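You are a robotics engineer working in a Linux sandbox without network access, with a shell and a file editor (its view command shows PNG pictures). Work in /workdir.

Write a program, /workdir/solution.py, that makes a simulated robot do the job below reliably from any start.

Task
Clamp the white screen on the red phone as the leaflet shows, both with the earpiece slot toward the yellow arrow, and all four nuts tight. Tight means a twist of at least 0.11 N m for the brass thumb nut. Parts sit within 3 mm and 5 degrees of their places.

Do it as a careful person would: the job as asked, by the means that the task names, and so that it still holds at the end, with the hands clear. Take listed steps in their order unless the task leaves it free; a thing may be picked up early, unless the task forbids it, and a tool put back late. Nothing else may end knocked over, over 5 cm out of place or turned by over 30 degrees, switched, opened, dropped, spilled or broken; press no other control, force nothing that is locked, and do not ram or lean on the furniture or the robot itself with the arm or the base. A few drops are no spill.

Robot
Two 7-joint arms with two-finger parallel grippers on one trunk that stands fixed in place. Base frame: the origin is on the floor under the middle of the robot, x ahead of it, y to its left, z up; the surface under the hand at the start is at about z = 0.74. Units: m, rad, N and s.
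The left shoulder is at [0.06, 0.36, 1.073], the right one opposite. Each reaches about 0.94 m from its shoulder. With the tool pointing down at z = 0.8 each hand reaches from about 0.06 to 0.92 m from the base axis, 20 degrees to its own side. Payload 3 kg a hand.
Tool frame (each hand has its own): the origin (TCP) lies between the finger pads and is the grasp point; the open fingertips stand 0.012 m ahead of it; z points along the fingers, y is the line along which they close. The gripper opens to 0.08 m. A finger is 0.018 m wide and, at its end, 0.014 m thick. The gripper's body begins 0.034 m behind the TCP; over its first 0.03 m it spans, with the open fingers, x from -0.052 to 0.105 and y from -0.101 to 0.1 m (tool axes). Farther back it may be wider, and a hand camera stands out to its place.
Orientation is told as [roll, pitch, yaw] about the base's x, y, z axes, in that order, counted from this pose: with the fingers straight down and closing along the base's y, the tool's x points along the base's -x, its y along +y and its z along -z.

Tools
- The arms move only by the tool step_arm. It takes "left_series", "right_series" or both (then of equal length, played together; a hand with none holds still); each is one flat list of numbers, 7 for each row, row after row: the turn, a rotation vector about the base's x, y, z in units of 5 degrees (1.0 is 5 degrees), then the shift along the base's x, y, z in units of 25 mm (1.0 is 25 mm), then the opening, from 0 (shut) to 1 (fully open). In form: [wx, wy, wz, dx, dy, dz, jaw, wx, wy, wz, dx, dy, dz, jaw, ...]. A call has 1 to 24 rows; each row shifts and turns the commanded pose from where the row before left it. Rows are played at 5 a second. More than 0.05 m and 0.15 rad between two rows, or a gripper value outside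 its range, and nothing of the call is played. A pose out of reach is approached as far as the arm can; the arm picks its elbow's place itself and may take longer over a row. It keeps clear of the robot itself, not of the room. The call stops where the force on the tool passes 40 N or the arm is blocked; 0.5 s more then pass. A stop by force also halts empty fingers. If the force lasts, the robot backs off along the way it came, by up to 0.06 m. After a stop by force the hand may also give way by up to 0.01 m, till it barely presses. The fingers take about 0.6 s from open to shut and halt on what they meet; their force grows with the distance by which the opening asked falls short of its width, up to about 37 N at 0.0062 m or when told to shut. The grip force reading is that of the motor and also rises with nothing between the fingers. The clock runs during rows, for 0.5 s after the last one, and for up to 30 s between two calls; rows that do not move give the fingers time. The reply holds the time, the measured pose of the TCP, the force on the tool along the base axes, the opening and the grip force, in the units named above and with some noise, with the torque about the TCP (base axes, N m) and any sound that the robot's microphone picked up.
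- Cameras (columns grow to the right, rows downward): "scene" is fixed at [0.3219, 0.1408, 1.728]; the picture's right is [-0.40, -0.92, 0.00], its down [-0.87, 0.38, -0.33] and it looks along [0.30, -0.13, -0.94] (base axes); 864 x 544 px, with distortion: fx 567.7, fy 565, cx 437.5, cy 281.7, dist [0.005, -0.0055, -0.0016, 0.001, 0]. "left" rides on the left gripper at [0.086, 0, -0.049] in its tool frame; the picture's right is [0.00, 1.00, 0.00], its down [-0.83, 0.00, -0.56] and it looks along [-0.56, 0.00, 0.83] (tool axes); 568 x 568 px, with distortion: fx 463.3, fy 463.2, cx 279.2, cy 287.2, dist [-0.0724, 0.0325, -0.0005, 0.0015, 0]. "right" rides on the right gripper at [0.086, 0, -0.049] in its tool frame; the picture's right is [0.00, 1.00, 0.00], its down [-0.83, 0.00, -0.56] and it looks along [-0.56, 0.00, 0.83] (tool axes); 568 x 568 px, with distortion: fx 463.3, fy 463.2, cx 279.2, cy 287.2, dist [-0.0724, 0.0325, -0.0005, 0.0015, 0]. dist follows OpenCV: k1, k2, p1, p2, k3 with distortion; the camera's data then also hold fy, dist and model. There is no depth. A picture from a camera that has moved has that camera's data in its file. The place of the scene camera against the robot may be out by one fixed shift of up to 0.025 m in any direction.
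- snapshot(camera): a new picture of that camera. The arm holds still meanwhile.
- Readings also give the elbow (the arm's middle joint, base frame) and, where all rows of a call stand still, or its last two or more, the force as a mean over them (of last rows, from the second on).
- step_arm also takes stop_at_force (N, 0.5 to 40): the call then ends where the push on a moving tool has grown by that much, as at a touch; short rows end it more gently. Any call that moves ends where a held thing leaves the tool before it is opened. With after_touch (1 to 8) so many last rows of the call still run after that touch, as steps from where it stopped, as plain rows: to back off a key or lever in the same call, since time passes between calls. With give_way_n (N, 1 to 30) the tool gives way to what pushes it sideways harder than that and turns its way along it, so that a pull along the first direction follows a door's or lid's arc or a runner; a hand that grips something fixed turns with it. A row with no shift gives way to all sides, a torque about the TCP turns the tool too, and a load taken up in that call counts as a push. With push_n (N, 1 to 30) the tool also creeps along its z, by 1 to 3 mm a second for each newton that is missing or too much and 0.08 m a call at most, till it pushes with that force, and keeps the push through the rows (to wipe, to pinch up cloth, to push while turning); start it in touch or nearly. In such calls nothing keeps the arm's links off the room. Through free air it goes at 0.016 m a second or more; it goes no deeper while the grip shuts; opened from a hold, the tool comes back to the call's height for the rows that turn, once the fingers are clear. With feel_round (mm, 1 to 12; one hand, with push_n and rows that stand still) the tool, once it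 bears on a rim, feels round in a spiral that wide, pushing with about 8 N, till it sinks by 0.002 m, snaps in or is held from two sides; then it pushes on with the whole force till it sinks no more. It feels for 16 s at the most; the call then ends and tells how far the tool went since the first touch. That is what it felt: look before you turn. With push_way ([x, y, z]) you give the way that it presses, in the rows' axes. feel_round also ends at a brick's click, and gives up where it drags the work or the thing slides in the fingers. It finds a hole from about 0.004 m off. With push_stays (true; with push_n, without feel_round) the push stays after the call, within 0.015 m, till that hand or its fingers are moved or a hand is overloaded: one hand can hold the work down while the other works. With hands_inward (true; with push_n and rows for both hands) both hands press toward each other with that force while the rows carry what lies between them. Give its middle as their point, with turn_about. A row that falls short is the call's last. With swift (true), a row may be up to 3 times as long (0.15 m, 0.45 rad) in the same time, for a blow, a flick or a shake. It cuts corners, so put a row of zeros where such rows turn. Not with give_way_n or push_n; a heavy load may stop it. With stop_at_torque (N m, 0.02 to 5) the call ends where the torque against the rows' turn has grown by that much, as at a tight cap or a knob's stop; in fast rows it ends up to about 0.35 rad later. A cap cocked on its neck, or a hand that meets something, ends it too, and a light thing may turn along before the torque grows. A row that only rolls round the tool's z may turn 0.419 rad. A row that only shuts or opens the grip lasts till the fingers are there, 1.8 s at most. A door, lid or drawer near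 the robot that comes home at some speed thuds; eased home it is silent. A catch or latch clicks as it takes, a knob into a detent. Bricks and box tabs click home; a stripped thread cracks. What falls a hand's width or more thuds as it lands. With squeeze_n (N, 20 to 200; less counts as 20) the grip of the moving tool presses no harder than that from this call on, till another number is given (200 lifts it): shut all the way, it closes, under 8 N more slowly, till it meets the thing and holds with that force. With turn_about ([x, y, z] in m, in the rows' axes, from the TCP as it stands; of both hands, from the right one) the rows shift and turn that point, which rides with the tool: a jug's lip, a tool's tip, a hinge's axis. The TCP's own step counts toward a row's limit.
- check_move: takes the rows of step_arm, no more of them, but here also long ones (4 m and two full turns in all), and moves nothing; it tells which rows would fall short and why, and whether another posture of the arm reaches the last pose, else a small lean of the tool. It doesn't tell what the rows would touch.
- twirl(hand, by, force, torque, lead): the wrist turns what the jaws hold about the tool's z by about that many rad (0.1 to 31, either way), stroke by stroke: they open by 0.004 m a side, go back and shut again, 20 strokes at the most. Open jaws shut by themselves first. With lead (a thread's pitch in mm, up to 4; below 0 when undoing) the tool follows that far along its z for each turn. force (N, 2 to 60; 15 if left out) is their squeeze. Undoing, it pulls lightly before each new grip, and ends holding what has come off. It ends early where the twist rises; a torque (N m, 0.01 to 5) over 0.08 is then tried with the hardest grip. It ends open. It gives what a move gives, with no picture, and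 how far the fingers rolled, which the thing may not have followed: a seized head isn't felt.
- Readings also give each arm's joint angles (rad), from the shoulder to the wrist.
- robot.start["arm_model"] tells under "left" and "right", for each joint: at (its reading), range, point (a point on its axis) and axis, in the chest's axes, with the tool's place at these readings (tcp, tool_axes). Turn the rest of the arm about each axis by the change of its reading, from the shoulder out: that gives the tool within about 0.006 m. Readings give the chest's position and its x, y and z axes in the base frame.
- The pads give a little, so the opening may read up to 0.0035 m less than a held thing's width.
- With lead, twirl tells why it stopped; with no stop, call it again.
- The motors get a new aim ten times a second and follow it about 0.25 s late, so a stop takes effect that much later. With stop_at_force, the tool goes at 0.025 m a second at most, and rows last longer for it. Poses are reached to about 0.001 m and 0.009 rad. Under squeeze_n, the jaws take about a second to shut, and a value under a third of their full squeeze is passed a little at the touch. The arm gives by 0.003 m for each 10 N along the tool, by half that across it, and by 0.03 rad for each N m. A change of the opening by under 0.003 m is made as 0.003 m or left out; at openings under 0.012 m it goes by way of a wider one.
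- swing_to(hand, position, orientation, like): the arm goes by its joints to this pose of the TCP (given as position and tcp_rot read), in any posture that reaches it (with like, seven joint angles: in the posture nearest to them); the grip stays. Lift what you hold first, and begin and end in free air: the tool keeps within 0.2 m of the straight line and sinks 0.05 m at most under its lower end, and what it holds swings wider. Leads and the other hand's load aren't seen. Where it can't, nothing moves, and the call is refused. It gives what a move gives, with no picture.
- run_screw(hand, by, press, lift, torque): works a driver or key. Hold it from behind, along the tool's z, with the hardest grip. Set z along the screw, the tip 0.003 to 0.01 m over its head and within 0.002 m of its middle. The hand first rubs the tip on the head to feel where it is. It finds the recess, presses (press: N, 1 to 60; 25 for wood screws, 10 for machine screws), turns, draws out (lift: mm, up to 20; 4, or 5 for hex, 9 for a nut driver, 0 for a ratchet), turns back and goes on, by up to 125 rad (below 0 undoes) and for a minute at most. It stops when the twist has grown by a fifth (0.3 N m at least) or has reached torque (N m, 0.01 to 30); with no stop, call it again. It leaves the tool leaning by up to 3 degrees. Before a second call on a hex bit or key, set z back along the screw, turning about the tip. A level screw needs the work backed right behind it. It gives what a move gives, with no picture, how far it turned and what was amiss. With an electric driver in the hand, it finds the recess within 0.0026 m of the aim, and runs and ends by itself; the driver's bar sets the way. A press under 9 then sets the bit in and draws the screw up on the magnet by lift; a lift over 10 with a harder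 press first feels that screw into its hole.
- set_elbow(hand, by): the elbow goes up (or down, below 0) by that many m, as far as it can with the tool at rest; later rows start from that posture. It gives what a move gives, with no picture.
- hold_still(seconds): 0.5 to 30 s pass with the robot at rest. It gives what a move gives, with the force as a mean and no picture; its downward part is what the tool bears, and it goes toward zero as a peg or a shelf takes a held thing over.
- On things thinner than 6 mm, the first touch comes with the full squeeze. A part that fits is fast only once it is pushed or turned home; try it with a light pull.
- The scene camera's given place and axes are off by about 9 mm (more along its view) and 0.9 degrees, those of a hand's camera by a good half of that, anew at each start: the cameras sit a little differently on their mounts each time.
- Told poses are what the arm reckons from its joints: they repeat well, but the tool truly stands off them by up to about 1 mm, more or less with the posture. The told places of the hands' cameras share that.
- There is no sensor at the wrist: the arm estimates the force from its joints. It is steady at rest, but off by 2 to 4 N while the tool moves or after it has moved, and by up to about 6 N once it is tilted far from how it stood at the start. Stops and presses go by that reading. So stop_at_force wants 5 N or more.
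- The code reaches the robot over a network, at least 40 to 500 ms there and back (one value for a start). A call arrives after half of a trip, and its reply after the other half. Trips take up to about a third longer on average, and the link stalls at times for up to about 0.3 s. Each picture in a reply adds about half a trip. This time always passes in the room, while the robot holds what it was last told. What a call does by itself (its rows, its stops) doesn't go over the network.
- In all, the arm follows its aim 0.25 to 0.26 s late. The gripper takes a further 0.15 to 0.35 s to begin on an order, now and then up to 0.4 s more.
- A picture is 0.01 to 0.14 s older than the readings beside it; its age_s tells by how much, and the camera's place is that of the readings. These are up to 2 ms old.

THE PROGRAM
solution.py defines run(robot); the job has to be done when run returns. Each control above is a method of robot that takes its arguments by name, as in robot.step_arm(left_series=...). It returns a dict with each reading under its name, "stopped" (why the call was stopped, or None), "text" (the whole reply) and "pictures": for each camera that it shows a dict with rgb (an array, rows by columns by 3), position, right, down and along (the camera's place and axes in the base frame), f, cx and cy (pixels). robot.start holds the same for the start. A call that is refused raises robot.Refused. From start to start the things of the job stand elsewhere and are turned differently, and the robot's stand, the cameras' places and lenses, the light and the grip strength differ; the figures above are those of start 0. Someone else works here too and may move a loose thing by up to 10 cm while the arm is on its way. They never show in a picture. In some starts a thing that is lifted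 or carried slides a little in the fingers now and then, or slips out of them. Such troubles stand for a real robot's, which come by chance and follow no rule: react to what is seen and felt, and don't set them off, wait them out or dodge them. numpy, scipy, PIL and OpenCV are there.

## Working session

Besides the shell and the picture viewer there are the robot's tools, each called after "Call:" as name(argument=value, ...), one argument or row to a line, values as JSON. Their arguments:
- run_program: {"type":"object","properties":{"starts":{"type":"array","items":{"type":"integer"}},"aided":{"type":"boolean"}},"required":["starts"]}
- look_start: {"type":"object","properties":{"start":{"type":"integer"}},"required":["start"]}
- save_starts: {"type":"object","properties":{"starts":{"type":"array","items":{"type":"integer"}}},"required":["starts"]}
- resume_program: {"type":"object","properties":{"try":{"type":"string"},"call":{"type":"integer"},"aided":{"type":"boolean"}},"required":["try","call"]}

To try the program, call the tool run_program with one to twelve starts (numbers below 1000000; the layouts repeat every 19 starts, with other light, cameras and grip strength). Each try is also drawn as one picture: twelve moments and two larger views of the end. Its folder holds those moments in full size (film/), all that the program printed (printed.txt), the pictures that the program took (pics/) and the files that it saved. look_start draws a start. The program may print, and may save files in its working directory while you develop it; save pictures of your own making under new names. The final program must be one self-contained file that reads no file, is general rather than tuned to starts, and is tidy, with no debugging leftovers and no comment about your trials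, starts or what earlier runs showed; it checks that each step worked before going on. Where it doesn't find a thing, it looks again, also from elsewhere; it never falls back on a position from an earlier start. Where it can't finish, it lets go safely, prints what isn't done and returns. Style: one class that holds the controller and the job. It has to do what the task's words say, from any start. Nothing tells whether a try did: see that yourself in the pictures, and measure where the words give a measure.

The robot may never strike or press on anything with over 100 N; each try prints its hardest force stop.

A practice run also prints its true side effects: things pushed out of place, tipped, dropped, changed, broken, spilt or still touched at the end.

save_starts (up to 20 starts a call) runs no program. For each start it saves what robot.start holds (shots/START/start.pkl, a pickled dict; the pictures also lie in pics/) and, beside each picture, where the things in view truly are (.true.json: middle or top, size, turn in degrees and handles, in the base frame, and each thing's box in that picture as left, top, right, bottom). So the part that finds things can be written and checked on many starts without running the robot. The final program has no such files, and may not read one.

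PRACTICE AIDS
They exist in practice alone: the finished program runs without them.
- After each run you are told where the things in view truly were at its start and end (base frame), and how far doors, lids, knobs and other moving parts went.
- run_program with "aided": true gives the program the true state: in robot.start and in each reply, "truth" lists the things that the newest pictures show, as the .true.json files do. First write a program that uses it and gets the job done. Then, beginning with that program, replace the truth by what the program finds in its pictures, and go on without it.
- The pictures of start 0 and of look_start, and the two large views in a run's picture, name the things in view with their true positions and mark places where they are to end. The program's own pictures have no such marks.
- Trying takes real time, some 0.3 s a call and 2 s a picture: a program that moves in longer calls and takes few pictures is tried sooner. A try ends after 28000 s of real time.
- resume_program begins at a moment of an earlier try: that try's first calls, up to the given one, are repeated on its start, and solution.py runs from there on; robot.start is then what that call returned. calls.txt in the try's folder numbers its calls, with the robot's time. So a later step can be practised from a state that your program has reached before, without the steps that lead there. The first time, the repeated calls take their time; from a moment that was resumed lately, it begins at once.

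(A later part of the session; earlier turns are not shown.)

Call:
run_program(
  starts=[3,39,24,37,26,27,40,35,32,30,29,23],
  aided=true,
)

```text
start 3: the program ran to its end; ended at 900 s after 394 calls; force stops 0; side effects: none; picture: runs/016_start3/film.png
truly, at the start (base frame, m): green rubber pad middle [0.659, 0.305, 0.756], turned -90.0 degrees; red phone body middle [0.559, -0.105, 0.758], turned -90.0 degrees; white phone screen middle [0.559, 0.305, 0.756], turned -90.0 degrees; orange rubber pad middle [0.659, -0.105, 0.756], turned -90.0 degrees; aluminium pressure plate middle [0.759, 0.305, 0.758], turned -90.0 degrees; black clamp bar middle [0.761, -0.075, 0.75], turned -90.0 degrees; black clamp bar middle [0.731, -0.167, 0.75], turned -23.0 degrees; brass thumb nut middle [0.753, 0.105, 0.753], turned 96.0 degrees; brass thumb nut middle [0.571, 0.159, 0.753], turned -37.0 degrees; brass thumb nut middle [0.754, 0.054, 0.753], turned -70.0 degrees; brass thumb nut middle [0.492, -0.117, 0.75], turned 151.0 degrees; blue screen clamp middle [0.669, 0.1, 0.777], turned -90.0 degrees; grey work board middle [0.759, 0.1, 0.747], turned -90.0 degrees
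truly, at the end (base frame, m): green rubber pad middle [0.669, 0.1, 0.762], turned -90.0 degrees; red phone body middle [0.669, 0.1, 0.769], turned -90.0 degrees; orange rubber pad middle [0.669, 0.1, 0.777], turned -90.0 degrees; aluminium pressure plate middle [0.668, 0.1, 0.784], turned -90.0 degrees; black clamp bar middle [0.668, 0.064, 0.792], turned -90.0 degrees; black clamp bar middle [0.67, 0.136, 0.792], turned 90.0 degrees; brass thumb nut middle [0.559, 0.074, 0.753], turned 126.0 degrees; brass thumb nut middle [0.571, 0.159, 0.753], turned -37.0 degrees; brass thumb nut middle [0.651, 0.063, 0.804], turned 120.0 degrees; brass thumb nut middle [0.627, 0.136, 0.81], turned -3.0 degrees; blue wide plug middle [0.458, -0.572, 0.744], turned -90.0 degrees; red slim plug middle [0.457, -0.636, 0.744], turned -90.0 degrees; blue slim plug middle [0.457, -0.52, 0.744], turned -90.0 degrees; red wide plug middle [0.458, -0.688, 0.744], turned -90.0 degrees; blue lead middle [0.352, -0.546, 0.742]; red lead middle [0.352, -0.662, 0.742]
the green pad slipped out
the orange pad slipped out
the bar slipped out
the nut slipped out
stopped, since the nut is not to be found; not done: fitting the nuts, tightening the nuts
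end t 899.8 cpu 154

start 39: the program crashed; ended at 713 s after 357 calls; force stops 0; side effects: clamp bar1 is still touched; picture: runs/016_start39/film.png
truly, at the start (base frame, m): green rubber pad middle [0.759, 0.355, 0.756], turned -90.0 degrees; red phone body middle [0.659, -0.055, 0.758], turned -90.0 degrees; white phone screen middle [0.659, 0.355, 0.756], turned -90.0 degrees; orange rubber pad middle [0.759, -0.055, 0.756], turned -90.0 degrees; aluminium pressure plate middle [0.859, 0.355, 0.758], turned -90.0 degrees; black clamp bar middle [0.873, -0.077, 0.75], turned 175.0 degrees; black clamp bar middle [0.818, -0.178, 0.75], turned 177.0 degrees; brass thumb nut middle [0.615, 0.105, 0.753], turned 0.0 degrees; brass thumb nut middle [0.863, 0.107, 0.753], turned 28.0 degrees; brass thumb nut middle [0.683, 0.232, 0.753], turned 40.0 degrees; brass thumb nut middle [0.58, -0.004, 0.751], turned 95.0 degrees; blue screen clamp middle [0.769, 0.15, 0.777], turned -90.0 degrees
truly, at the end (base frame, m): red phone body middle [0.769, 0.15, 0.769], turned -90.0 degrees; orange rubber pad middle [0.769, 0.15, 0.777], turned -90.0 degrees; aluminium pressure plate middle [0.769, 0.15, 0.784], turned -90.0 degrees; black clamp bar middle [0.77, 0.186, 0.792], turned 90.0 degrees; black clamp bar middle [0.56, 0.223, 0.784], turned 156.0 degrees; brass thumb nut middle [0.615, 0.105, 0.753], turned 0.0 degrees; brass thumb nut middle [0.657, 0.173, 0.753], turned 69.0 degrees; brass thumb nut middle [0.683, 0.232, 0.753], turned 41.0 degrees; brass thumb nut middle [0.58, -0.004, 0.751], turned 95.0 degrees; blue screen clamp middle [0.769, 0.15, 0.777], turned -90.0 degrees; red lead middle [0.452, -0.612, 0.742]; blue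 lead middle [0.452, -0.496, 0.742]; grey work board middle [0.859, 0.15, 0.747], turned -90.0 degrees; red slim plug middle [0.557, -0.586, 0.744], turned -90.0 degrees; red wide plug middle [0.558, -0.638, 0.744], turned -90.0 degrees; blue wide plug middle [0.558, -0.522, 0.744], turned -90.0 degrees
the phone slipped out
the bar slipped out
the bar slipped out
the bar slipped out
the bar slipped out
the bar is no longer where it was
  return _methods._mean(a, axis=axis, dtype=dtype,
  ret = ret.dtype.type(ret / rcount)
end t 713.0 cpu 194
Traceback (most recent call last):
  File "solution.py", line 1809, in run
    try: j.run()
         ~~~~~^^
  File "solution.py", line 1668, in run
    steps[0][1]()
    ~~~~~~~~~~~^^
  File "solution.py", line 1617, in install
    self.advance(kind)
    ~~~~~~~~~~~~^^^^^^
  File "solution.py", line 1710, in g
    try: r = f(j, *a, **k)
             ~^^^^^^^^^^^^
  File "solution.py", line 1604, in advance
    self.carry_out(part, plan)
    ~~~~~~~~~~~~~~^^^^^^^^^^^^
  File "solution.py", line 1710, in g
    try: r = f(j, *a, **k)
             ~^^^^^^^^^^^^
  File "solution.py", line 1550, in carry_out
    self.put_down(goal)
    ~~~~~~~~~~~~~^^^^^^
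  File "solution.py", line 1340, in put_down
    self.check_hold()
    ~~~~~~~~~~~~~~~^^
  File "solution.py", line 1710, in g
    try: r = f(j, *a, **k)
             ~^^^^^^^^^^^^
  File "solution.py", line 1310, in check_hold
    fits.append(self.fit(part.kind, guess, [view], leeway, (0.003, 0.002, 0.001, 0.0006), []))
                ~~~~~~~~^^^^^^^^^^^^^^^^^^^^^^^^^^^^^^^^^^^^^^^^^^^^^^^^^^^^^^^^^^^^^^^^^^^^^
  File "solution.py", line 1737, in _fit
    r = _fit0(j, kind, guess, views, leeway, reaches, boxes, *a)
  File "solution.py", line 622, in fit
    found = [self.edges(view, kind, place, reach, boxes) for view in views]
             ~~~~~~~~~~^^^^^^^^^^^^^^^^^^^^^^^^^^^^^^^^^
  File "solution.py", line 598, in edges
    span = int(reach / np.median(pixel)) + 3
           ~~~^^^^^^^^^^^^^^^^^^^^^^^^^^
ValueError: cannot convert float NaN to integer

start 24: the program ran to its end; ended at 1678 s after 934 calls; force stops 1, the hardest at 40 N; side effects: none; picture: runs/016_start24/film.png
truly, at the start (base frame, m): green rubber pad middle [0.709, 0.205, 0.756], turned -90.0 degrees; red phone body middle [0.609, -0.205, 0.758], turned -90.0 degrees; white phone screen middle [0.609, 0.205, 0.756], turned -90.0 degrees; orange rubber pad middle [0.709, -0.205, 0.756], turned -90.0 degrees; aluminium pressure plate middle [0.809, 0.205, 0.758], turned -90.0 degrees; black clamp bar middle [0.898, -0.282, 0.75], turned -169.0 degrees; black clamp bar middle [0.78, -0.31, 0.75], turned -98.0 degrees; brass thumb nut middle [0.632, 0.084, 0.753], turned 110.0 degrees; brass thumb nut middle [0.604, 0.028, 0.753], turned 90.0 degrees; brass thumb nut middle [0.528, 0.001, 0.747], turned 81.0 degrees; brass thumb nut middle [0.823, -0.248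, 0.753], turned 95.0 degrees; blue screen clamp middle [0.719, 0.0, 0.777], turned -90.0 degrees; black barrel plug middle [0.508, -0.504, 0.745], turned -90.0 degrees; grey work board middle [0.809, 0.0, 0.747], turned -90.0 degrees; black barrel plug middle [0.508, -0.556, 0.745], turned -90.0 degrees
truly, at the end (base frame, m): green rubber pad middle [0.718, 0.0, 0.762], turned -90.0 degrees; red phone body middle [0.719, 0.0, 0.769], turned -89.0 degrees; orange rubber pad middle [0.719, 0.001, 0.777], turned -90.0 degrees; aluminium pressure plate middle [0.718, 0.0, 0.784], turned -90.0 degrees; black clamp bar middle [0.718, -0.036, 0.792], turned 90.0 degrees; black clamp bar middle [0.717, 0.036, 0.792], turned -90.0 degrees; brass thumb nut middle [0.677, -0.036, 0.81], turned -14.0 degrees; brass thumb nut middle [0.676, 0.036, 0.81], turned -105.0 degrees; brass thumb nut middle [0.761, -0.036, 0.81], turned 106.0 degrees; brass thumb nut middle [0.76, 0.036, 0.81], turned 76.0 degrees; blue lead middle [0.403, -0.646, 0.742]; black lead middle [0.402, -0.53, 0.742]; blue slim plug middle [0.507, -0.62, 0.744], turned -90.0 degrees; black barrel plug middle [0.508, -0.556, 0.745], turned -90.0 degrees; blue wide plug middle [0.508, -0.672, 0.744], turned -90.0 degrees; black barrel plug middle [0.508, -0.504, 0.745], turned -90.0 degrees
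the green pad slipped out
the green pad slipped out
the green pad has slid too far in the fingers
the fingers did not close on the green pad
the green pad slipped out
the green pad has slid too far in the fingers
the green pad slipped out
the green pad slipped out
the orange pad slipped out
the bar slipped out
the fingers did not close on the bar
the fingers did not close on the bar
the bar slipped out
the nut slipped out
the nut slipped out
the nut slipped out
the nut slipped out
the nut slipped out
end t 1677.9 cpu 225

start 37: the program ran to its end; ended at 1308 s after 685 calls; force stops 5, the hardest at 40 N; side effects: none; picture: runs/016_start37/film.png
truly, at the start (base frame, m): green rubber pad middle [0.759, 0.305, 0.756], turned -90.0 degrees; red phone body middle [0.659, -0.105, 0.758], turned -90.0 degrees; white phone screen middle [0.659, 0.305, 0.756], turned -90.0 degrees; orange rubber pad middle [0.759, -0.105, 0.756], turned -90.0 degrees; aluminium pressure plate middle [0.859, 0.305, 0.758], turned -90.0 degrees; black clamp bar middle [0.867, -0.199, 0.75], turned -94.0 degrees; black clamp bar middle [0.862, -0.064, 0.75], turned 170.0 degrees; brass thumb nut middle [0.66, 0.139, 0.753], turned 39.0 degrees; brass thumb nut middle [0.605, 0.049, 0.753], turned -133.0 degrees; brass thumb nut middle [0.558, 0.101, 0.747], turned 62.0 degrees; brass thumb nut middle [0.602, -0.161, 0.753], turned 111.0 degrees; blue screen clamp middle [0.769, 0.1, 0.777], turned -90.0 degrees
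truly, at the end (base frame, m): green rubber pad middle [0.765, 0.099, 0.762], turned -92.0 degrees; red phone body middle [0.765, 0.099, 0.769], turned -93.0 degrees; orange rubber pad middle [0.765, 0.098, 0.778], turned -92.0 degrees; aluminium pressure plate middle [0.765, 0.099, 0.784], turned -92.0 degrees; black clamp bar middle [0.765, 0.064, 0.793], turned -92.0 degrees; black clamp bar middle [0.767, 0.136, 0.793], turned 88.0 degrees; brass thumb nut middle [0.806, 0.061, 0.81], turned -60.0 degrees; brass thumb nut middle [0.809, 0.133, 0.81], turned -105.0 degrees; brass thumb nut middle [0.722, 0.064, 0.81], turned 168.0 degrees; brass thumb nut middle [0.725, 0.136, 0.81], turned 120.0 degrees; blue lead middle [0.453, -0.546, 0.742]; red lead middle [0.452, -0.662, 0.742]; blue wide plug middle [0.558, -0.572, 0.744], turned -90.0 degrees; red slim plug middle [0.557, -0.636, 0.744], turned -90.0 degrees; blue slim plug middle [0.557, -0.52, 0.744], turned -90.0 degrees; red wide plug middle [0.558, -0.688, 0.744], turned -90.0 degrees
the orange pad has slid too far in the fingers
the bar slipped out
the bar slipped out
the bar slipped out
the nut slipped out
the nut slipped out
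the nut slipped out
the nut slipped out
the left arm stopped: stopped in row 2 (left hand): the force on the tool passed its limit at 40 N (the readings are from after the stop); the commanded pose is now the measured one
the left arm stopped: stopped in row 2 (left hand): the force on the tool passed its limit at 40 N (the readings are from after the stop); the commanded pose is now the measured one
the left arm stopped: stopped in row 2 (left hand): the force on the tool passed its limit at 40 N (the readings are from after the stop); the commanded pose is now the measured one
the left arm stopped: stopped in row 2 (left hand): the force on the tool passed its limit at 40 N (the readings are from after the stop); the commanded pose is now the measured one
end t 1308.0 cpu 342

start 26: the program ran to its end; ended at 950 s after 493 calls; force stops 2, the hardest at 40 N; side effects: none; picture: runs/016_start26/film.png
truly, at the start (base frame, m): green rubber pad middle [0.659, 0.205, 0.756], turned -90.0 degrees; red phone body middle [0.559, -0.205, 0.758], turned -90.0 degrees; white phone screen middle [0.559, 0.205, 0.756], turned -90.0 degrees; orange rubber pad middle [0.659, -0.205, 0.756], turned -90.0 degrees; aluminium pressure plate middle [0.759, 0.205, 0.758], turned -90.0 degrees; black clamp bar middle [0.761, -0.175, 0.75], turned -90.0 degrees; black clamp bar middle [0.814, -0.279, 0.75], turned -169.0 degrees; brass thumb nut middle [0.554, 0.084, 0.753], turned 90.0 degrees; brass thumb nut middle [0.781, 0.102, 0.753], turned 116.0 degrees; brass thumb nut middle [0.481, -0.049, 0.747], turned -166.0 degrees; brass thumb nut middle [0.7, -0.297, 0.753], turned -51.0 degrees; blue screen clamp middle [0.669, 0.0, 0.777], turned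 -90.0 degrees; black barrel plug middle [0.458, -0.556, 0.745], turned -90.0 degrees; black lead middle [0.352, -0.53, 0.742]; grey work board middle [0.759, 0.0, 0.747], turned -90.0 degrees
truly, at the end (base frame, m): green rubber pad middle [0.668, 0.0, 0.762], turned -91.0 degrees; red phone body middle [0.668, 0.0, 0.769], turned -90.0 degrees; orange rubber pad middle [0.668, 0.0, 0.778], turned -90.0 degrees; aluminium pressure plate middle [0.669, -0.001, 0.784], turned -90.0 degrees; black clamp bar middle [0.668, 0.036, 0.793], turned -90.0 degrees; black clamp bar middle [0.669, -0.035, 0.793], turned 90.0 degrees; brass thumb nut middle [0.664, 0.037, 0.805], turned 158.0 degrees; brass thumb nut middle [0.627, -0.036, 0.81], turned -60.0 degrees; brass thumb nut middle [0.711, -0.036, 0.81], turned -61.0 degrees; brass thumb nut middle [0.627, 0.036, 0.81], turned 89.0 degrees; blue slim plug middle [0.457, -0.62, 0.744], turned -90.0 degrees; black barrel plug middle [0.458, -0.556, 0.745], turned -90.0 degrees; blue wide plug middle [0.458, -0.672, 0.744], turned -90.0 degrees; blue lead middle [0.353, -0.646, 0.742]; black barrel plug middle [0.458, -0.504, 0.745], turned -90.0 degrees; black lead middle [0.352, -0.53, 0.742]
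the screen slipped out
the plate slipped out
the bar slipped out
the nut slipped out
the nut slipped out
the nut slipped out
the nut slipped out
stopped, since the nut is not to be found; not done: fitting the nuts, tightening the nuts
end t 949.4 cpu 163

start 27: the program ran to its end; ended at 46 s after 22 calls; force stops 0; side effects: none; picture: runs/016_start27/film.png
truly, at the start (base frame, m): green rubber pad middle [0.659, 0.155, 0.756], turned -90.0 degrees; red phone body middle [0.559, -0.255, 0.758], turned -90.0 degrees; white phone screen middle [0.559, 0.155, 0.756], turned -90.0 degrees; orange rubber pad middle [0.659, -0.255, 0.756], turned -90.0 degrees; aluminium pressure plate middle [0.759, 0.155, 0.758], turned -90.0 degrees; black clamp bar middle [0.77, -0.14, 0.75], turned 24.0 degrees; black clamp bar middle [0.787, -0.309, 0.75], turned 117.0 degrees; brass thumb nut middle [0.68, 0.253, 0.753], turned 72.0 degrees; brass thumb nut middle [0.768, 0.006, 0.753], turned -113.0 degrees; brass thumb nut middle [0.468, -0.066, 0.747], turned -115.0 degrees; brass thumb nut middle [0.765, -0.244, 0.753], turned -160.0 degrees; blue screen clamp middle [0.669, -0.05, 0.777], turned -90.0 degrees; grey work board middle [0.759, -0.05, 0.747], turned -90.0 degrees
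truly, at the end (base frame, m): green rubber pad middle [0.659, 0.155, 0.756], turned -90.0 degrees; red phone body middle [0.559, -0.255, 0.758], turned -90.0 degrees; white phone screen middle [0.559, 0.155, 0.756], turned -90.0 degrees; orange rubber pad middle [0.659, -0.255, 0.756], turned -90.0 degrees; aluminium pressure plate middle [0.759, 0.155, 0.758], turned -90.0 degrees; black clamp bar middle [0.77, -0.14, 0.75], turned 24.0 degrees; black clamp bar middle [0.787, -0.309, 0.75], turned 117.0 degrees; brass thumb nut middle [0.68, 0.253, 0.753], turned 72.0 degrees; brass thumb nut middle [0.768, 0.006, 0.753], turned -113.0 degrees; brass thumb nut middle [0.468, -0.066, 0.747], turned -115.0 degrees; brass thumb nut middle [0.765, -0.244, 0.753], turned -160.0 degrees; black barrel plug middle [0.458, -0.606, 0.745], turned -90.0 degrees; black barrel plug middle [0.458, -0.554, 0.745], turned -90.0 degrees; black lead middle [0.352, -0.58, 0.742]; blue slim plug middle [0.457, -0.67, 0.744], turned -90.0 degrees; blue lead middle [0.352, -0.696, 0.742]
stopped, since the right camera gets no good view of the clamp; not done: finding the clamp and the parts, freeing the nuts, fitting the green pad, fitting the phone, fitting the screen, fitting the orange pad, fitting the plate, fitting the bars, fitting the nuts, tightening the nuts
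end t 46.4 cpu 3

start 40: the program ran to its end; ended at 1131 s after 538 calls; force stops 0; side effects: none; picture: runs/016_start40/film.png
truly, at the start (base frame, m): green rubber pad middle [0.659, 0.255, 0.756], turned -90.0 degrees; red phone body middle [0.559, -0.155, 0.758], turned -90.0 degrees; white phone screen middle [0.559, 0.255, 0.756], turned -90.0 degrees; orange rubber pad middle [0.659, -0.155, 0.756], turned -90.0 degrees; aluminium pressure plate middle [0.759, 0.255, 0.758], turned -90.0 degrees; black clamp bar middle [0.684, -0.274, 0.75], turned -90.0 degrees; black clamp bar middle [0.489, -0.224, 0.748], turned 12.0 degrees; brass thumb nut middle [0.773, 0.093, 0.753], turned 6.0 degrees; brass thumb nut middle [0.486, 0.042, 0.75], turned 80.0 degrees; brass thumb nut middle [0.556, 0.087, 0.753], turned -108.0 degrees; brass thumb nut middle [0.79, -0.236, 0.754], turned -140.0 degrees; blue screen clamp middle [0.669, 0.05, 0.777], turned -90.0 degrees; grey work board middle [0.759, 0.05, 0.747], turned -90.0 degrees
truly, at the end (base frame, m): green rubber pad middle [0.668, 0.049, 0.762], turned -89.0 degrees; red phone body middle [0.668, 0.049, 0.769], turned -89.0 degrees; orange rubber pad middle [0.668, 0.048, 0.777], turned -89.0 degrees; aluminium pressure plate middle [0.668, 0.048, 0.784], turned -89.0 degrees; black clamp bar middle [0.667, 0.084, 0.792], turned 91.0 degrees; black clamp bar middle [0.668, 0.012, 0.792], turned 91.0 degrees; brass thumb nut middle [0.626, 0.012, 0.81], turned -74.0 degrees; brass thumb nut middle [0.625, 0.084, 0.81], turned 72.0 degrees; brass thumb nut middle [0.71, 0.013, 0.81], turned 122.0 degrees; brass thumb nut middle [0.709, 0.085, 0.81], turned 16.0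 degrees; blue wide plug middle [0.458, -0.622, 0.744], turned -90.0 degrees; blue slim plug middle [0.457, -0.57, 0.744], turned -90.0 degrees; blue lead middle [0.353, -0.596, 0.742]; red slim plug middle [0.457, -0.686, 0.744], turned -90.0 degrees; black barrel plug middle [0.458, -0.506, 0.745], turned -90.0 degrees; red lead middle [0.352, -0.712, 0.742]
the screen slipped out
the bar slipped out
the bar slipped out
the nut slipped out
the nut slipped out
the nut slipped out
end t 1130.6 cpu 170

start 35: the program ran to its end; ended at 953 s after 514 calls; force stops 2, the hardest at 40 N; side effects: none; picture: runs/016_start35/film.png
truly, at the start (base frame, m): green rubber pad middle [0.659, 0.255, 0.756], turned -90.0 degrees; red phone body middle [0.559, -0.155, 0.758], turned -90.0 degrees; white phone screen middle [0.559, 0.255, 0.756], turned -90.0 degrees; orange rubber pad middle [0.659, -0.155, 0.756], turned -90.0 degrees; aluminium pressure plate middle [0.759, 0.255, 0.758], turned -90.0 degrees; black clamp bar middle [0.761, -0.125, 0.75], turned -90.0 degrees; black clamp bar middle [0.634, -0.266, 0.75], turned 94.0 degrees; brass thumb nut middle [0.554, 0.134, 0.753], turned 90.0 degrees; brass thumb nut middle [0.57, 0.073, 0.753], turned -2.0 degrees; brass thumb nut middle [0.511, 0.008, 0.753], turned -30.0 degrees; brass thumb nut middle [0.787, 0.088, 0.753], turned -28.0 degrees; blue screen clamp middle [0.669, 0.05, 0.777], turned -90.0 degrees; grey work board middle [0.759, 0.05, 0.747], turned -90.0 degrees; black lead middle [0.352, -0.48, 0.742]
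truly, at the end (base frame, m): green rubber pad middle [0.668, 0.05, 0.762], turned -90.0 degrees; red phone body middle [0.669, 0.05, 0.769], turned -90.0 degrees; orange rubber pad middle [0.668, 0.05, 0.777], turned -90.0 degrees; aluminium pressure plate middle [0.669, 0.05, 0.784], turned -90.0 degrees; black clamp bar middle [0.668, 0.014, 0.792], turned -90.0 degrees; black clamp bar middle [0.668, 0.087, 0.792], turned 90.0 degrees; brass thumb nut middle [0.711, 0.086, 0.81], turned 144.0 degrees; brass thumb nut middle [0.711, 0.014, 0.81], turned -150.0 degrees; brass thumb nut middle [0.627, 0.014, 0.81], turned 76.0 degrees; brass thumb nut middle [0.627, 0.086, 0.81], turned 120.0 degrees; blue wide plug middle [0.458, -0.622, 0.744], turned -90.0 degrees; blue slim plug middle [0.457, -0.57, 0.744], turned -90.0 degrees; blue lead middle [0.353, -0.596, 0.742]; red slim plug middle [0.457, -0.686, 0.744], turned -90.0 degrees; black barrel plug middle [0.458, -0.506, 0.745], turned -90.0 degrees; red lead middle [0.352, -0.712, 0.742]
the nut slipped out
the bar slipped out
the bar slipped out
the nut slipped out
the nut slipped out
the nut slipped out
end t 952.7 cpu 148

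start 32: the program ran to its end; ended at 1132 s after 582 calls; force stops 0; side effects: none; picture: runs/016_start32/film.png
truly, at the start (base frame, m): green rubber pad middle [0.659, 0.255, 0.756], turned -90.0 degrees; red phone body middle [0.559, -0.155, 0.758], turned -90.0 degrees; white phone screen middle [0.559, 0.255, 0.756], turned -90.0 degrees; orange rubber pad middle [0.659, -0.155, 0.756], turned -90.0 degrees; aluminium pressure plate middle [0.759, 0.255, 0.758], turned -90.0 degrees; black clamp bar middle [0.723, -0.116, 0.75], turned -177.0 degrees; black clamp bar middle [0.489, -0.234, 0.748], turned 178.0 degrees; brass thumb nut middle [0.768, 0.158, 0.753], turned -65.0 degrees; brass thumb nut middle [0.451, 0.148, 0.747], turned 26.0 degrees; brass thumb nut middle [0.569, 0.039, 0.753], turned 11.0 degrees; brass thumb nut middle [0.769, -0.236, 0.753], turned 47.0 degrees; blue screen clamp middle [0.669, 0.05, 0.777], turned -90.0 degrees; grey work board middle [0.759, 0.05, 0.747], turned -90.0 degrees
truly, at the end (base frame, m): green rubber pad middle [0.669, 0.051, 0.762], turned -90.0 degrees; red phone body middle [0.669, 0.051, 0.769], turned -90.0 degrees; orange rubber pad middle [0.668, 0.051, 0.777], turned -90.0 degrees; aluminium pressure plate middle [0.669, 0.051, 0.784], turned -90.0 degrees; black clamp bar middle [0.668, 0.086, 0.792], turned -90.0 degrees; black clamp bar middle [0.67, 0.015, 0.792], turned 90.0 degrees; brass thumb nut middle [0.711, 0.087, 0.81], turned 120.0 degrees; brass thumb nut middle [0.627, 0.015, 0.81], turned -59.0 degrees; brass thumb nut middle [0.711, 0.015, 0.81], turned 150.0 degrees; brass thumb nut middle [0.627, 0.087, 0.81], turned 180.0 degrees; blue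 wide plug middle [0.458, -0.622, 0.744], turned -90.0 degrees; blue slim plug middle [0.457, -0.57, 0.744], turned -90.0 degrees; blue lead middle [0.353, -0.596, 0.742]; red slim plug middle [0.457, -0.686, 0.744], turned -90.0 degrees; black barrel plug middle [0.458, -0.506, 0.745], turned -90.0 degrees; red lead middle [0.352, -0.712, 0.742]
the bar slipped out
the bar slipped out
the bar slipped out
the nut slipped out
the nut slipped out
the nut slipped out
end t 1131.9 cpu 210

start 30: the program ran to its end; ended at 1393 s after 719 calls; force stops 1, the hardest at 40 N; side effects: none; picture: runs/016_start30/film.png
truly, at the start (base frame, m): green rubber pad middle [0.659, 0.205, 0.756], turned -90.0 degrees; red phone body middle [0.559, -0.205, 0.758], turned -90.0 degrees; white phone screen middle [0.559, 0.205, 0.756], turned -90.0 degrees; orange rubber pad middle [0.659, -0.205, 0.756], turned -90.0 degrees; aluminium pressure plate middle [0.759, 0.205, 0.758], turned -90.0 degrees; black clamp bar middle [0.722, -0.309, 0.75], turned 86.0 degrees; black clamp bar middle [0.748, -0.219, 0.75], turned 37.0 degrees; brass thumb nut middle [0.519, -0.041, 0.753], turned -36.0 degrees; brass thumb nut middle [0.575, 0.085, 0.753], turned -113.0 degrees; brass thumb nut middle [0.77, -0.038, 0.753], turned 159.0 degrees; brass thumb nut middle [0.493, -0.26, 0.751], turned -108.0 degrees; blue screen clamp middle [0.669, 0.0, 0.777], turned -90.0 degrees; grey work board middle [0.759, 0.0, 0.747], turned -90.0 degrees; black lead middle [0.352, -0.53, 0.742]
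truly, at the end (base frame, m): green rubber pad middle [0.67, 0.001, 0.762], turned -90.0 degrees; red phone body middle [0.67, 0.001, 0.769], turned -91.0 degrees; orange rubber pad middle [0.67, 0.001, 0.777], turned -91.0 degrees; aluminium pressure plate middle [0.67, 0.001, 0.784], turned -91.0 degrees; black clamp bar middle [0.669, 0.037, 0.792], turned 90.0 degrees; black clamp bar middle [0.668, -0.035, 0.792], turned 89.0 degrees; brass thumb nut middle [0.628, 0.037, 0.81], turned 79.0 degrees; brass thumb nut middle [0.627, -0.035, 0.81], turned 76.0 degrees; brass thumb nut middle [0.711, -0.035, 0.81], turned -16.0 degrees; brass thumb nut middle [0.602, 0.057, 0.757], turned -129.0 degrees; blue slim plug middle [0.457, -0.62, 0.744], turned -90.0 degrees; black barrel plug middle [0.458, -0.556, 0.745], turned -90.0 degrees; blue wide plug middle [0.458, -0.672, 0.744], turned -90.0 degrees; blue lead middle [0.353, -0.646, 0.742]; black barrel plug middle [0.458, -0.504, 0.745], turned -90.0 degrees; black lead middle [0.352, -0.53, 0.742]
the green pad slipped out
the orange pad slipped out
the orange pad is not in its seat
the bar slipped out
the bar slipped out
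the bar is not in its seat
the nut slipped out
the nut slipped out
the nut slipped out
the right arm fell short
the right arm fell short
the right arm fell short
the nut slipped out
the right arm fell short
the right arm fell short
the right arm fell short
the right arm fell short
stopped, since the hand does not come free; not done: fitting the nuts, tightening the nuts
end t 1393.3 cpu 192

start 29: the program ran to its end; ended at 932 s after 481 calls; force stops 0; side effects: none; picture: runs/016_start29/film.png
truly, at the start (base frame, m): green rubber pad middle [0.659, 0.205, 0.756], turned -90.0 degrees; red phone body middle [0.559, -0.205, 0.758], turned -90.0 degrees; white phone screen middle [0.559, 0.205, 0.756], turned -90.0 degrees; orange rubber pad middle [0.659, -0.205, 0.756], turned -90.0 degrees; aluminium pressure plate middle [0.759, 0.205, 0.758], turned -90.0 degrees; black clamp bar middle [0.761, -0.175, 0.75], turned -90.0 degrees; black clamp bar middle [0.758, -0.288, 0.75], turned -127.0 degrees; brass thumb nut middle [0.557, 0.023, 0.753], turned -75.0 degrees; brass thumb nut middle [0.493, -0.05, 0.75], turned -28.0 degrees; brass thumb nut middle [0.419, -0.018, 0.747], turned -171.0 degrees; brass thumb nut middle [0.786, 0.062, 0.753], turned -48.0 degrees; blue screen clamp middle [0.669, 0.0, 0.777], turned -90.0 degrees; grey work board middle [0.759, 0.0, 0.747], turned -90.0 degrees
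truly, at the end (base frame, m): green rubber pad middle [0.669, 0.001, 0.762], turned -90.0 degrees; red phone body middle [0.669, 0.0, 0.769], turned -90.0 degrees; orange rubber pad middle [0.669, 0.0, 0.778], turned -90.0 degrees; aluminium pressure plate middle [0.669, 0.001, 0.784], turned -90.0 degrees; black clamp bar middle [0.668, 0.037, 0.793], turned -91.0 degrees; black clamp bar middle [0.668, -0.035, 0.793], turned -90.0 degrees; brass thumb nut middle [0.627, -0.036, 0.81], turned 152.0 degrees; brass thumb nut middle [0.627, 0.036, 0.81], turned -16.0 degrees; brass thumb nut middle [0.711, -0.036, 0.81], turned -74.0 degrees; brass thumb nut middle [0.711, 0.036, 0.81], turned -83.0 degrees; blue slim plug middle [0.457, -0.62, 0.744], turned -90.0 degrees; black barrel plug middle [0.458, -0.556, 0.745], turned -90.0 degrees; blue wide plug middle [0.458, -0.672, 0.744], turned -90.0 degrees; blue lead middle [0.353, -0.646, 0.742]; black barrel plug middle [0.458, -0.504, 0.745], turned -90.0 degrees; black lead middle [0.352, -0.53, 0.742]
the green pad slipped out
the phone slipped out
the plate slipped out
the nut slipped out
the nut slipped out
the nut slipped out
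the nut slipped out
end t 931.6 cpu 105

start 23: the program ran to its end; ended at 990 s after 477 calls; force stops 1, the hardest at 40 N; side effects: none; picture: runs/016_start23/film.png
truly, at the start (base frame, m): green rubber pad middle [0.659, 0.205, 0.756], turned -90.0 degrees; red phone body middle [0.559, -0.205, 0.758], turned -90.0 degrees; white phone screen middle [0.559, 0.205, 0.756], turned -90.0 degrees; orange rubber pad middle [0.659, -0.205, 0.756], turned -90.0 degrees; aluminium pressure plate middle [0.759, 0.205, 0.758], turned -90.0 degrees; black clamp bar middle [0.781, -0.074, 0.75], turned 168.0 degrees; black clamp bar middle [0.811, -0.31, 0.75], turned -144.0 degrees; brass thumb nut middle [0.416, -0.05, 0.747], turned 88.0 degrees; brass thumb nut middle [0.768, 0.045, 0.753], turned -105.0 degrees; brass thumb nut middle [0.593, 0.118, 0.753], turned -169.0 degrees; brass thumb nut middle [0.491, -0.124, 0.75], turned 145.0 degrees; blue screen clamp middle [0.669, 0.0, 0.777], turned -90.0 degrees; grey work board middle [0.759, 0.0, 0.747], turned -90.0 degrees
truly, at the end (base frame, m): green rubber pad middle [0.668, -0.001, 0.762], turned -90.0 degrees; red phone body middle [0.669, 0.0, 0.769], turned -90.0 degrees; orange rubber pad middle [0.669, -0.001, 0.777], turned -90.0 degrees; aluminium pressure plate middle [0.669, 0.0, 0.784], turned -90.0 degrees; black clamp bar middle [0.668, -0.035, 0.792], turned 90.0 degrees; black clamp bar middle [0.669, 0.036, 0.792], turned -91.0 degrees; brass thumb nut middle [0.71, 0.036, 0.81], turned -139.0 degrees; brass thumb nut middle [0.627, -0.036, 0.81], turned 76.0 degrees; brass thumb nut middle [0.626, 0.036, 0.81], turned -60.0 degrees; brass thumb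 nut middle [0.711, -0.036, 0.81], turned -164.0 degrees; blue slim plug middle [0.457, -0.62, 0.744], turned -90.0 degrees; black barrel plug middle [0.458, -0.556, 0.745], turned -90.0 degrees; blue wide plug middle [0.458, -0.672, 0.744], turned -90.0 degrees; blue lead middle [0.352, -0.646, 0.742]; black barrel plug middle [0.458, -0.504, 0.745], turned -90.0 degrees; black lead middle [0.352, -0.53, 0.742]
the bar slipped out
the nut slipped out
the fingers did not close on the nut
the nut slipped out
the nut slipped out
end t 989.8 cpu 182
```

```bash
cd /workdir; cp -r dev/src dev/src_016; cat dev/src/a_head.py dev/src/a2_shapes.py
```

```text
"""Clamp the white screen on the red phone, as the leaflet shows.

The layers go into the clamp in the leaflet's order, the two bars go over the
studs, and the four thumb nuts are run down and then tightened crosswise.
Every place comes from the cameras. Poses are 4 x 4 matrices in the base frame;
a box is a pose with its half sizes. The clamp's own frame has x along its
length, y away from the robot and z up from the top of the work board.
"""
from functools import partial
from itertools import product
from types import SimpleNamespace

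import cv2
import numpy as np
from scipy.spatial.transform import Rotation

# The robot. SIDE is the sign of each arm's y.
SIDE = {"left": 1, "right": -1}
SHOULDER = np.array([0.06, 0.36, 1.073])
ARM_LENGTH, WRIST_BACK, WRIST_ASIDE = 0.7194, 0.207, 0.088
WRIST_MIDDLE, WRIST_RANGE = 0.785, 2.5
TIP, FULL_GAP, MOST_LEAN = 0.012, 0.08, 0.95
UP = np.array([0.0, 0.0, 1.0])
DOWN = np.diag([-1.0, 1.0, -1.0, 1.0])
# Gripper body, its plug, the camera and the flange: x, y and z limits in the tool frame.
HAND = [(-0.030, 0.030, -0.103, 0.103, -0.100, -0.032),
        (-0.054, 0.000, -0.022, 0.022, -0.100, -0.033),
        (0.000, 0.106, -0.022, 0.022, -0.120, -0.033),
        (-0.052, 0.052, -0.052, 0.052, -0.250, -0.100)]

# The parts: x along the length (toward the earpiece), z up.
LAYERS = ("green pad", "phone", "screen", "orange pad", "plate")
SIZE = {"green pad": (0.124, 0.058, 0.005), "phone": (0.124, 0.058, 0.008),
        "screen": (0.121, 0.055, 0.003), "orange pad": (0.124, 0.058, 0.005),
        "plate": (0.124, 0.058, 0.008), "bar": (0.104, 0.016, 0.009),
        "nut": (0.0236, 0.0236, 0.015), "clamp": (0.180, 0.112, 0.014)}
GENTLE = ("green pad", "phone", "screen", "orange pad")
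COUNT = {**dict.fromkeys(LAYERS, 1), "bar": 2, "nut": 4}
COLLAR_RADIUS, COLLAR_HEIGHT = 0.007, 0.004
# Rectangles printed on a part's top: from x, to x, half width.
MARKINGS = {"phone": [(-0.0369, 0.0195, 0.0206), (0.0246, 0.0467, 0.0207), (0.0493, 0.0546, 0.008),
                      (-0.0571, 0.0571, 0.0245)],
            "screen": [(-0.0453, 0.0445, 0.0243)]}
# How a thing looks against the grey bench: nested rectangles, each given by its inset and
# its colour as (brightness, red over green, green over blue), in logarithms.
LOOKS = {"clamp": [(0, 0, (0.0, -0.3, -0.4))],
         "green pad": [(0, 0, (0.0, -0.6, 0.45))],
         "orange pad": [(0, 0, (0.0, 0.6, 0.85))],
         "phone": [(0, 0, (0.0, 0.6, 0.2)), (0.003, 0.003, (0.45, 0.1, 0.25)),
                   (0.018, 0.008, (-0.1, -0.1, 0.1))],
         "screen": [(0, 0, (0.45, 0, 0)), (0.0155, 0.0035, (-0.8, 0, 0))],
         "plate": [(0, 0, (0.35, 0, 0))],
         "bar": [(0, 0, (-0.55, 0, 0))],
         "nut": [(0, 0, (0.0, 0.2, 0.9))]}
# The least and the most of a part's top that is green, that is yellow and that is black.
SHARES = {"green pad": ((0.6, 0, 0), (1, 0.3, 0.3)), "orange pad": ((0, 0.6, 0), (0.3, 1, 0.3)),
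          "phone": ((0.06, 0, 0), (0.4, 0.3, 1)), "screen": ((0, 0, 0.1), (0.06, 0.3, 1)),
          "plate": ((0, 0, 0), (0.06, 0.3, 0.2)), "bar": ((0, 0, 0.4), (0.2, 0.3, 1)),
          "nut": ((0, 0.5, 0), (0.3, 1, 0.4))}
# What tells a thing's front end: its place along x, and the colour that it has more of.
FRONT_MARK = {"clamp": (0.079, (0, 1, 1)), "phone": (0.052, (-1, 0, 0)), "screen": (0.0525, (-1, 0, 0))}
TO_TINTS = np.array([[1 / 3, 1, 0], [1 / 3, -1, 1], [1 / 3, 0, -1]], "f4")

# The fixture, in the clamp's frame.
TABLE_HEIGHT, BOARD_THICKNESS = 0.74, 0.006
BOARD = (-0.34, 0.34, -0.17, 0.35, -0.1, 0.0)
TABLE = (-2.0, 2.0, -2.0, 2.0, -0.1, -BOARD_THICKNESS)
NEXT_STATION = (0.44, 0.9, -0.15, 0.5, -0.1, 0.09)
RIB_ASIDE, RIB_HEIGHT = 0.04, 0.008
STUDS = [(-0.036, -0.042), (0.036, 0.042), (0.036, -0.042), (-0.036, 0.042)]
SHOULDER_TOP, STUD_TOP, GUIDE_TOP = 0.042, 0.062, 0.038
STACK_TOP = SIZE["clamp"][2] + sum(SIZE[kind][2] for kind in LAYERS)
LEAFLET_FOOT, LEAFLET_HALF_WIDTH, LEAFLET_SLANT, LEAFLET_LEAN = 0.1525, 0.21, 0.282, 0.35

# The thread: a nut set on its stud sinks to THREAD_START, then runs down by LEAD mm a turn.
THREAD_START, LEAD, NUT_HOLD = 0.057, 1.0, 0.009
# Twists in N m: that of a nut that bears, and those that make it tight, with a margin over the 0.11 asked.
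SNUG, TIGHT = 0.06, (0.2, 0.17, 0.15)

# The share of an outline that pictures must bear out.
SURE, LIKELY = 0.48, 0.33
ATTEMPTS = 14


def pose(position=(0, 0, 0), turn=(0, 0, 0)):
    """Poses from positions and rotation vectors (one or many)."""
    position, turn = np.broadcast_arrays(np.array(position, float), np.array(turn, float))
    out = np.zeros(position.shape[:-1] + (4, 4))
    out[..., :3, :3] = Rotation.from_rotvec(turn.copy()).as_matrix()
    out[..., :3, 3] = position
    out[..., 3, 3] = 1
    return out


def heading(yaw, pitch=0.0, roll=0.0):
    """Tool orientations, counted from fingers down and closing along y."""
    angles = np.stack(np.broadcast_arrays(roll, pitch, yaw), -1)
    return pose(turn=Rotation.from_euler("xyz", angles).as_rotvec()) @ DOWN


def shifted(poses, by):
    out = poses.copy()
    out[..., :3, 3] += by
    return out


def carried(frame, points):
    """Points of a frame, in the frame's parent."""
    return np.asarray(points) @ frame[:3, :3].T + frame[:3, 3]


def turn_of(poses):
    return Rotation.from_matrix(poses[..., :3, :3]).as_rotvec()


def yaw_of(place):
    return np.arctan2(place[1, 0], place[0, 0])


def length(vectors):
    return np.linalg.norm(vectors, axis=-1)


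def unit(vectors):
    return vectors / np.maximum(length(vectors), 1e-9)[..., None]


def dot(a, b):
    return np.sum(a * b, -1)


def angle_between(a, b):
    return np.arccos(np.clip(dot(unit(a), unit(b)), -1, 1))


def swing(a, b):
    """The shortest rotation vector that takes direction a to direction b."""
    return unit(np.cross(a, b)) * angle_between(a, b)[..., None]


def wrapped(angle):
    return (angle + np.pi) % (2 * np.pi) - np.pi


def block(limits, frame=np.eye(4)):
    """A box from its x, y and z limits in a frame."""
    low, high = np.reshape(limits, (3, 2)).T
    return frame @ pose((low + high) / 2), (high - low) / 2


def separation(pose_a, half_a, pose_b, half_b):
    """Gaps between pairs of boxes along their best separating axis; below 0 they overlap."""
    r = pose_a[:, :3, :3].transpose(0, 2, 1) @ pose_b[:, :3, :3]
    t = np.einsum("nji,nj->ni", pose_a[:, :3, :3], pose_b[:, :3, 3] - pose_a[:, :3, 3])
    q = np.abs(r)
    faces_a = np.abs(t) - half_a - np.einsum("nij,nj->ni", q, half_b)
    faces_b = np.abs(np.einsum("ni,nij->nj", t, r)) - half_b - np.einsum("ni,nij->nj", half_a, q)
    i, j = [1, 2, 0], [2, 0, 1]
    edges = (np.abs(t[:, j, None] * r[:, i] - t[:, i, None] * r[:, j])
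             - half_a[:, i, None] * q[:, j] - half_a[:, j, None] * q[:, i]
             - half_b[:, None, i] * q[:, :, j] - half_b[:, None, j] * q[:, :, i])
    edges = np.where(q < 0.999, edges / np.sqrt(np.maximum(1 - r * r, 1e-3)), -1.0)
    return np.max([faces_a.max(1), faces_b.max(1), edges.max((1, 2))], 0)


def room(poses, half, boxes, enough=0.03):
    """The least gap between a box at each of the poses and the other boxes."""
    others, halves = np.array([b[0] for b in boxes]), np.array([b[1] for b in boxes])
    half = np.broadcast_to(half, (len(poses), 3))
    extent = np.einsum("nij,nj->ni", np.abs(poses[:, :3, :3]), half)
    extents = np.einsum("nij,nj->ni", np.abs(others[:, :3, :3]), halves)
    near = [np.abs(poses[:, i, 3, None] - others[:, i, 3]) - extent[:, i, None] < extents[:, i] + enough for i in range(3)]
    a, b = np.nonzero(near[0] & near[1] & near[2])
    out = np.full(len(poses), enough)
    np.minimum.at(out, a, separation(poses[a], half[a], others[b], halves[b]))
    return out


def gap_under(kind, place, boxes, most=0.012):
    """How far a part at a pose could sink before it meets one of the boxes."""
    drops = np.arange(-0.008, most, 0.00025)
    half = np.array(SIZE[kind]) / 2 - (0.002, 0.002, 0)
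    free = room(pose(np.outer(-drops, UP)) @ place, half, boxes, 0.001) > 0
    return drops[-1 if free.all() else np.argmin(free)]


def laid_flat(kind, place, boxes, leeway):
    """The pose, levelled and set on what is under it, if no end of the part moves more than the leeway; else None."""
    flat = pose(place[:3, 3], yaw_of(place) * UP) @ pose(turn=(np.pi * (place[2, 2] < 0), 0, 0))
    gap = gap_under(kind, flat, boxes)
    level = abs(place[2, 2]) > 0.9 and np.all(np.abs(place[2, :2]) * SIZE[kind][:2] < leeway)
    return shifted(flat, -gap * UP) if level and abs(gap) < leeway else None


def blocked(origin, points, boxes):
    """Whether a box lies on each line from the origin to the points."""
    ways = points - origin
    directions = unit(ways)
    hit = np.zeros(len(points), bool)
    for frame, half in boxes:
        middle = frame[:3, 3] - origin
        near = np.flatnonzero(middle @ middle - (directions @ middle) ** 2 < half @ half)
        start, way = -middle @ frame[:3, :3], ways[near] @ frame[:3, :3] + 1e-12
        one, two = (-half - start) / way, (half - start) / way
        enter, leave = np.minimum(one, two).max(1), np.maximum(one, two).min(1)
        hit[near] |= (enter < leave) & (enter < 1) & (leave > 0)
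    return hit


def stress_of(kind):
    """How much each tint counts in telling a thing: brightness little, where colour will do."""
    return np.array([1 if any(tint[0] for *_, tint in LOOKS[kind]) else 0.2, 1, 1], "f4")


def template(kind, x, y, border):
    """A thing's tints, less their mean, at points of its top's plane, and which points lie on it or its border."""
    half = np.array(SIZE[kind]) / 2
    u, v = (np.hypot(x, y),) * 2 if kind == "nut" else (np.abs(x), np.abs(y))
    window = ((u < half[0] + border) & (v < half[1] + border)).astype("f4")
    pattern = np.zeros(x.shape + (3,), "f4")
    for inset_x, inset_y, tint in LOOKS[kind]:
        pattern[(u < half[0] - inset_x) & (v < half[1] - inset_y)] = tint * stress_of(kind)
    return (pattern - pattern[window > 0].mean(0)) * window[..., None], window


def outline(kind):
    """Points on a thing's edges, each with its tangent and the normals of its two faces."""
    rows = []
    half = np.array(SIZE[kind]) / 2

    def line(a, b, one=UP, two=UP, spacing=0.005):
        a, b = np.array(a, float), np.array(b, float)
        count = max(int(length(b - a) / spacing), 2)
        rows.extend((a + (b - a) * (i + 0.5) / count, unit(b - a), one, two) for i in range(count))

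    def polygon(corners, z):
        for a, b in zip(corners, corners[1:] + corners[:1]):
            line((*a, z), (*b, z), spacing=0.004)

    def ring(centre, radius, face, count, wall=True):
        for angle in np.arange(count) * 2 * np.pi / count:
            out = np.array([np.cos(angle), np.sin(angle), 0])
            rows.append((centre + radius * out, np.cross(UP, out), face * UP, out if wall else face * UP))

    def wall(centre, radius, heights):
        for angle, z in product(np.arange(24) * np.pi / 12, heights):
            one, out, two = (np.array([np.cos(a), np.sin(a), 0]) for a in angle + np.array([-1, 0, 1]) * np.pi / 24)
            rows.append((centre + radius * out + z * UP, UP, one, two))

    if kind == "nut":
        waist = COLLAR_HEIGHT - half[2]
        ring(half[2] * UP, half[0], 1, 24)
        ring(waist * UP, half[0], -1, 24)
        wall(0 * UP, half[0], np.linspace(waist + 0.002, half[2] - 0.002, 3))
        ring(-half[2] * UP, COLLAR_RADIUS, -1, 16)
        wall(0 * UP, COLLAR_RADIUS, (waist - 0.002,))
        for face in (1, -1):
            ring(face * half[2] * UP, 0.0032, face, 12, wall=False)
        return np.array(rows)

    middle = half[2] * UP if kind == "clamp" else 0 * UP
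    rounded = 0.001 if kind == "bar" else 0.008
    axes = np.eye(3)
    for run, one, two in ((0, 1, 2), (1, 0, 2), (2, 0, 1))[:3 if kind == "bar" else 2]:
        for a, b in product((-1, 1), repeat=2):
            centre = middle + a * half[one] * axes[one] + b * half[two] * axes[two]
            way = (half[run] - rounded) * axes[run]
            line(centre - way, centre + way, a * axes[one], b * axes[two], 0.007 if run == 0 else 0.002)
    if kind == "bar":
        for x, face in product((-0.042, 0.042), (1, -1)):
            ring(np.array([x, 0, face * half[2]]), 0.004, face, 16, wall=False)
    if kind == "clamp":
        for x, y in STUDS:
            ring(np.array([x, y, SHOULDER_TOP]), 0.0065, 1, 16, wall=False)
    for x0, x1, y in MARKINGS.get(kind, ()):
        polygon([(x0, -y), (x1, -y), (x1, y), (x0, y)], half[2])
    return np.array(rows)
```

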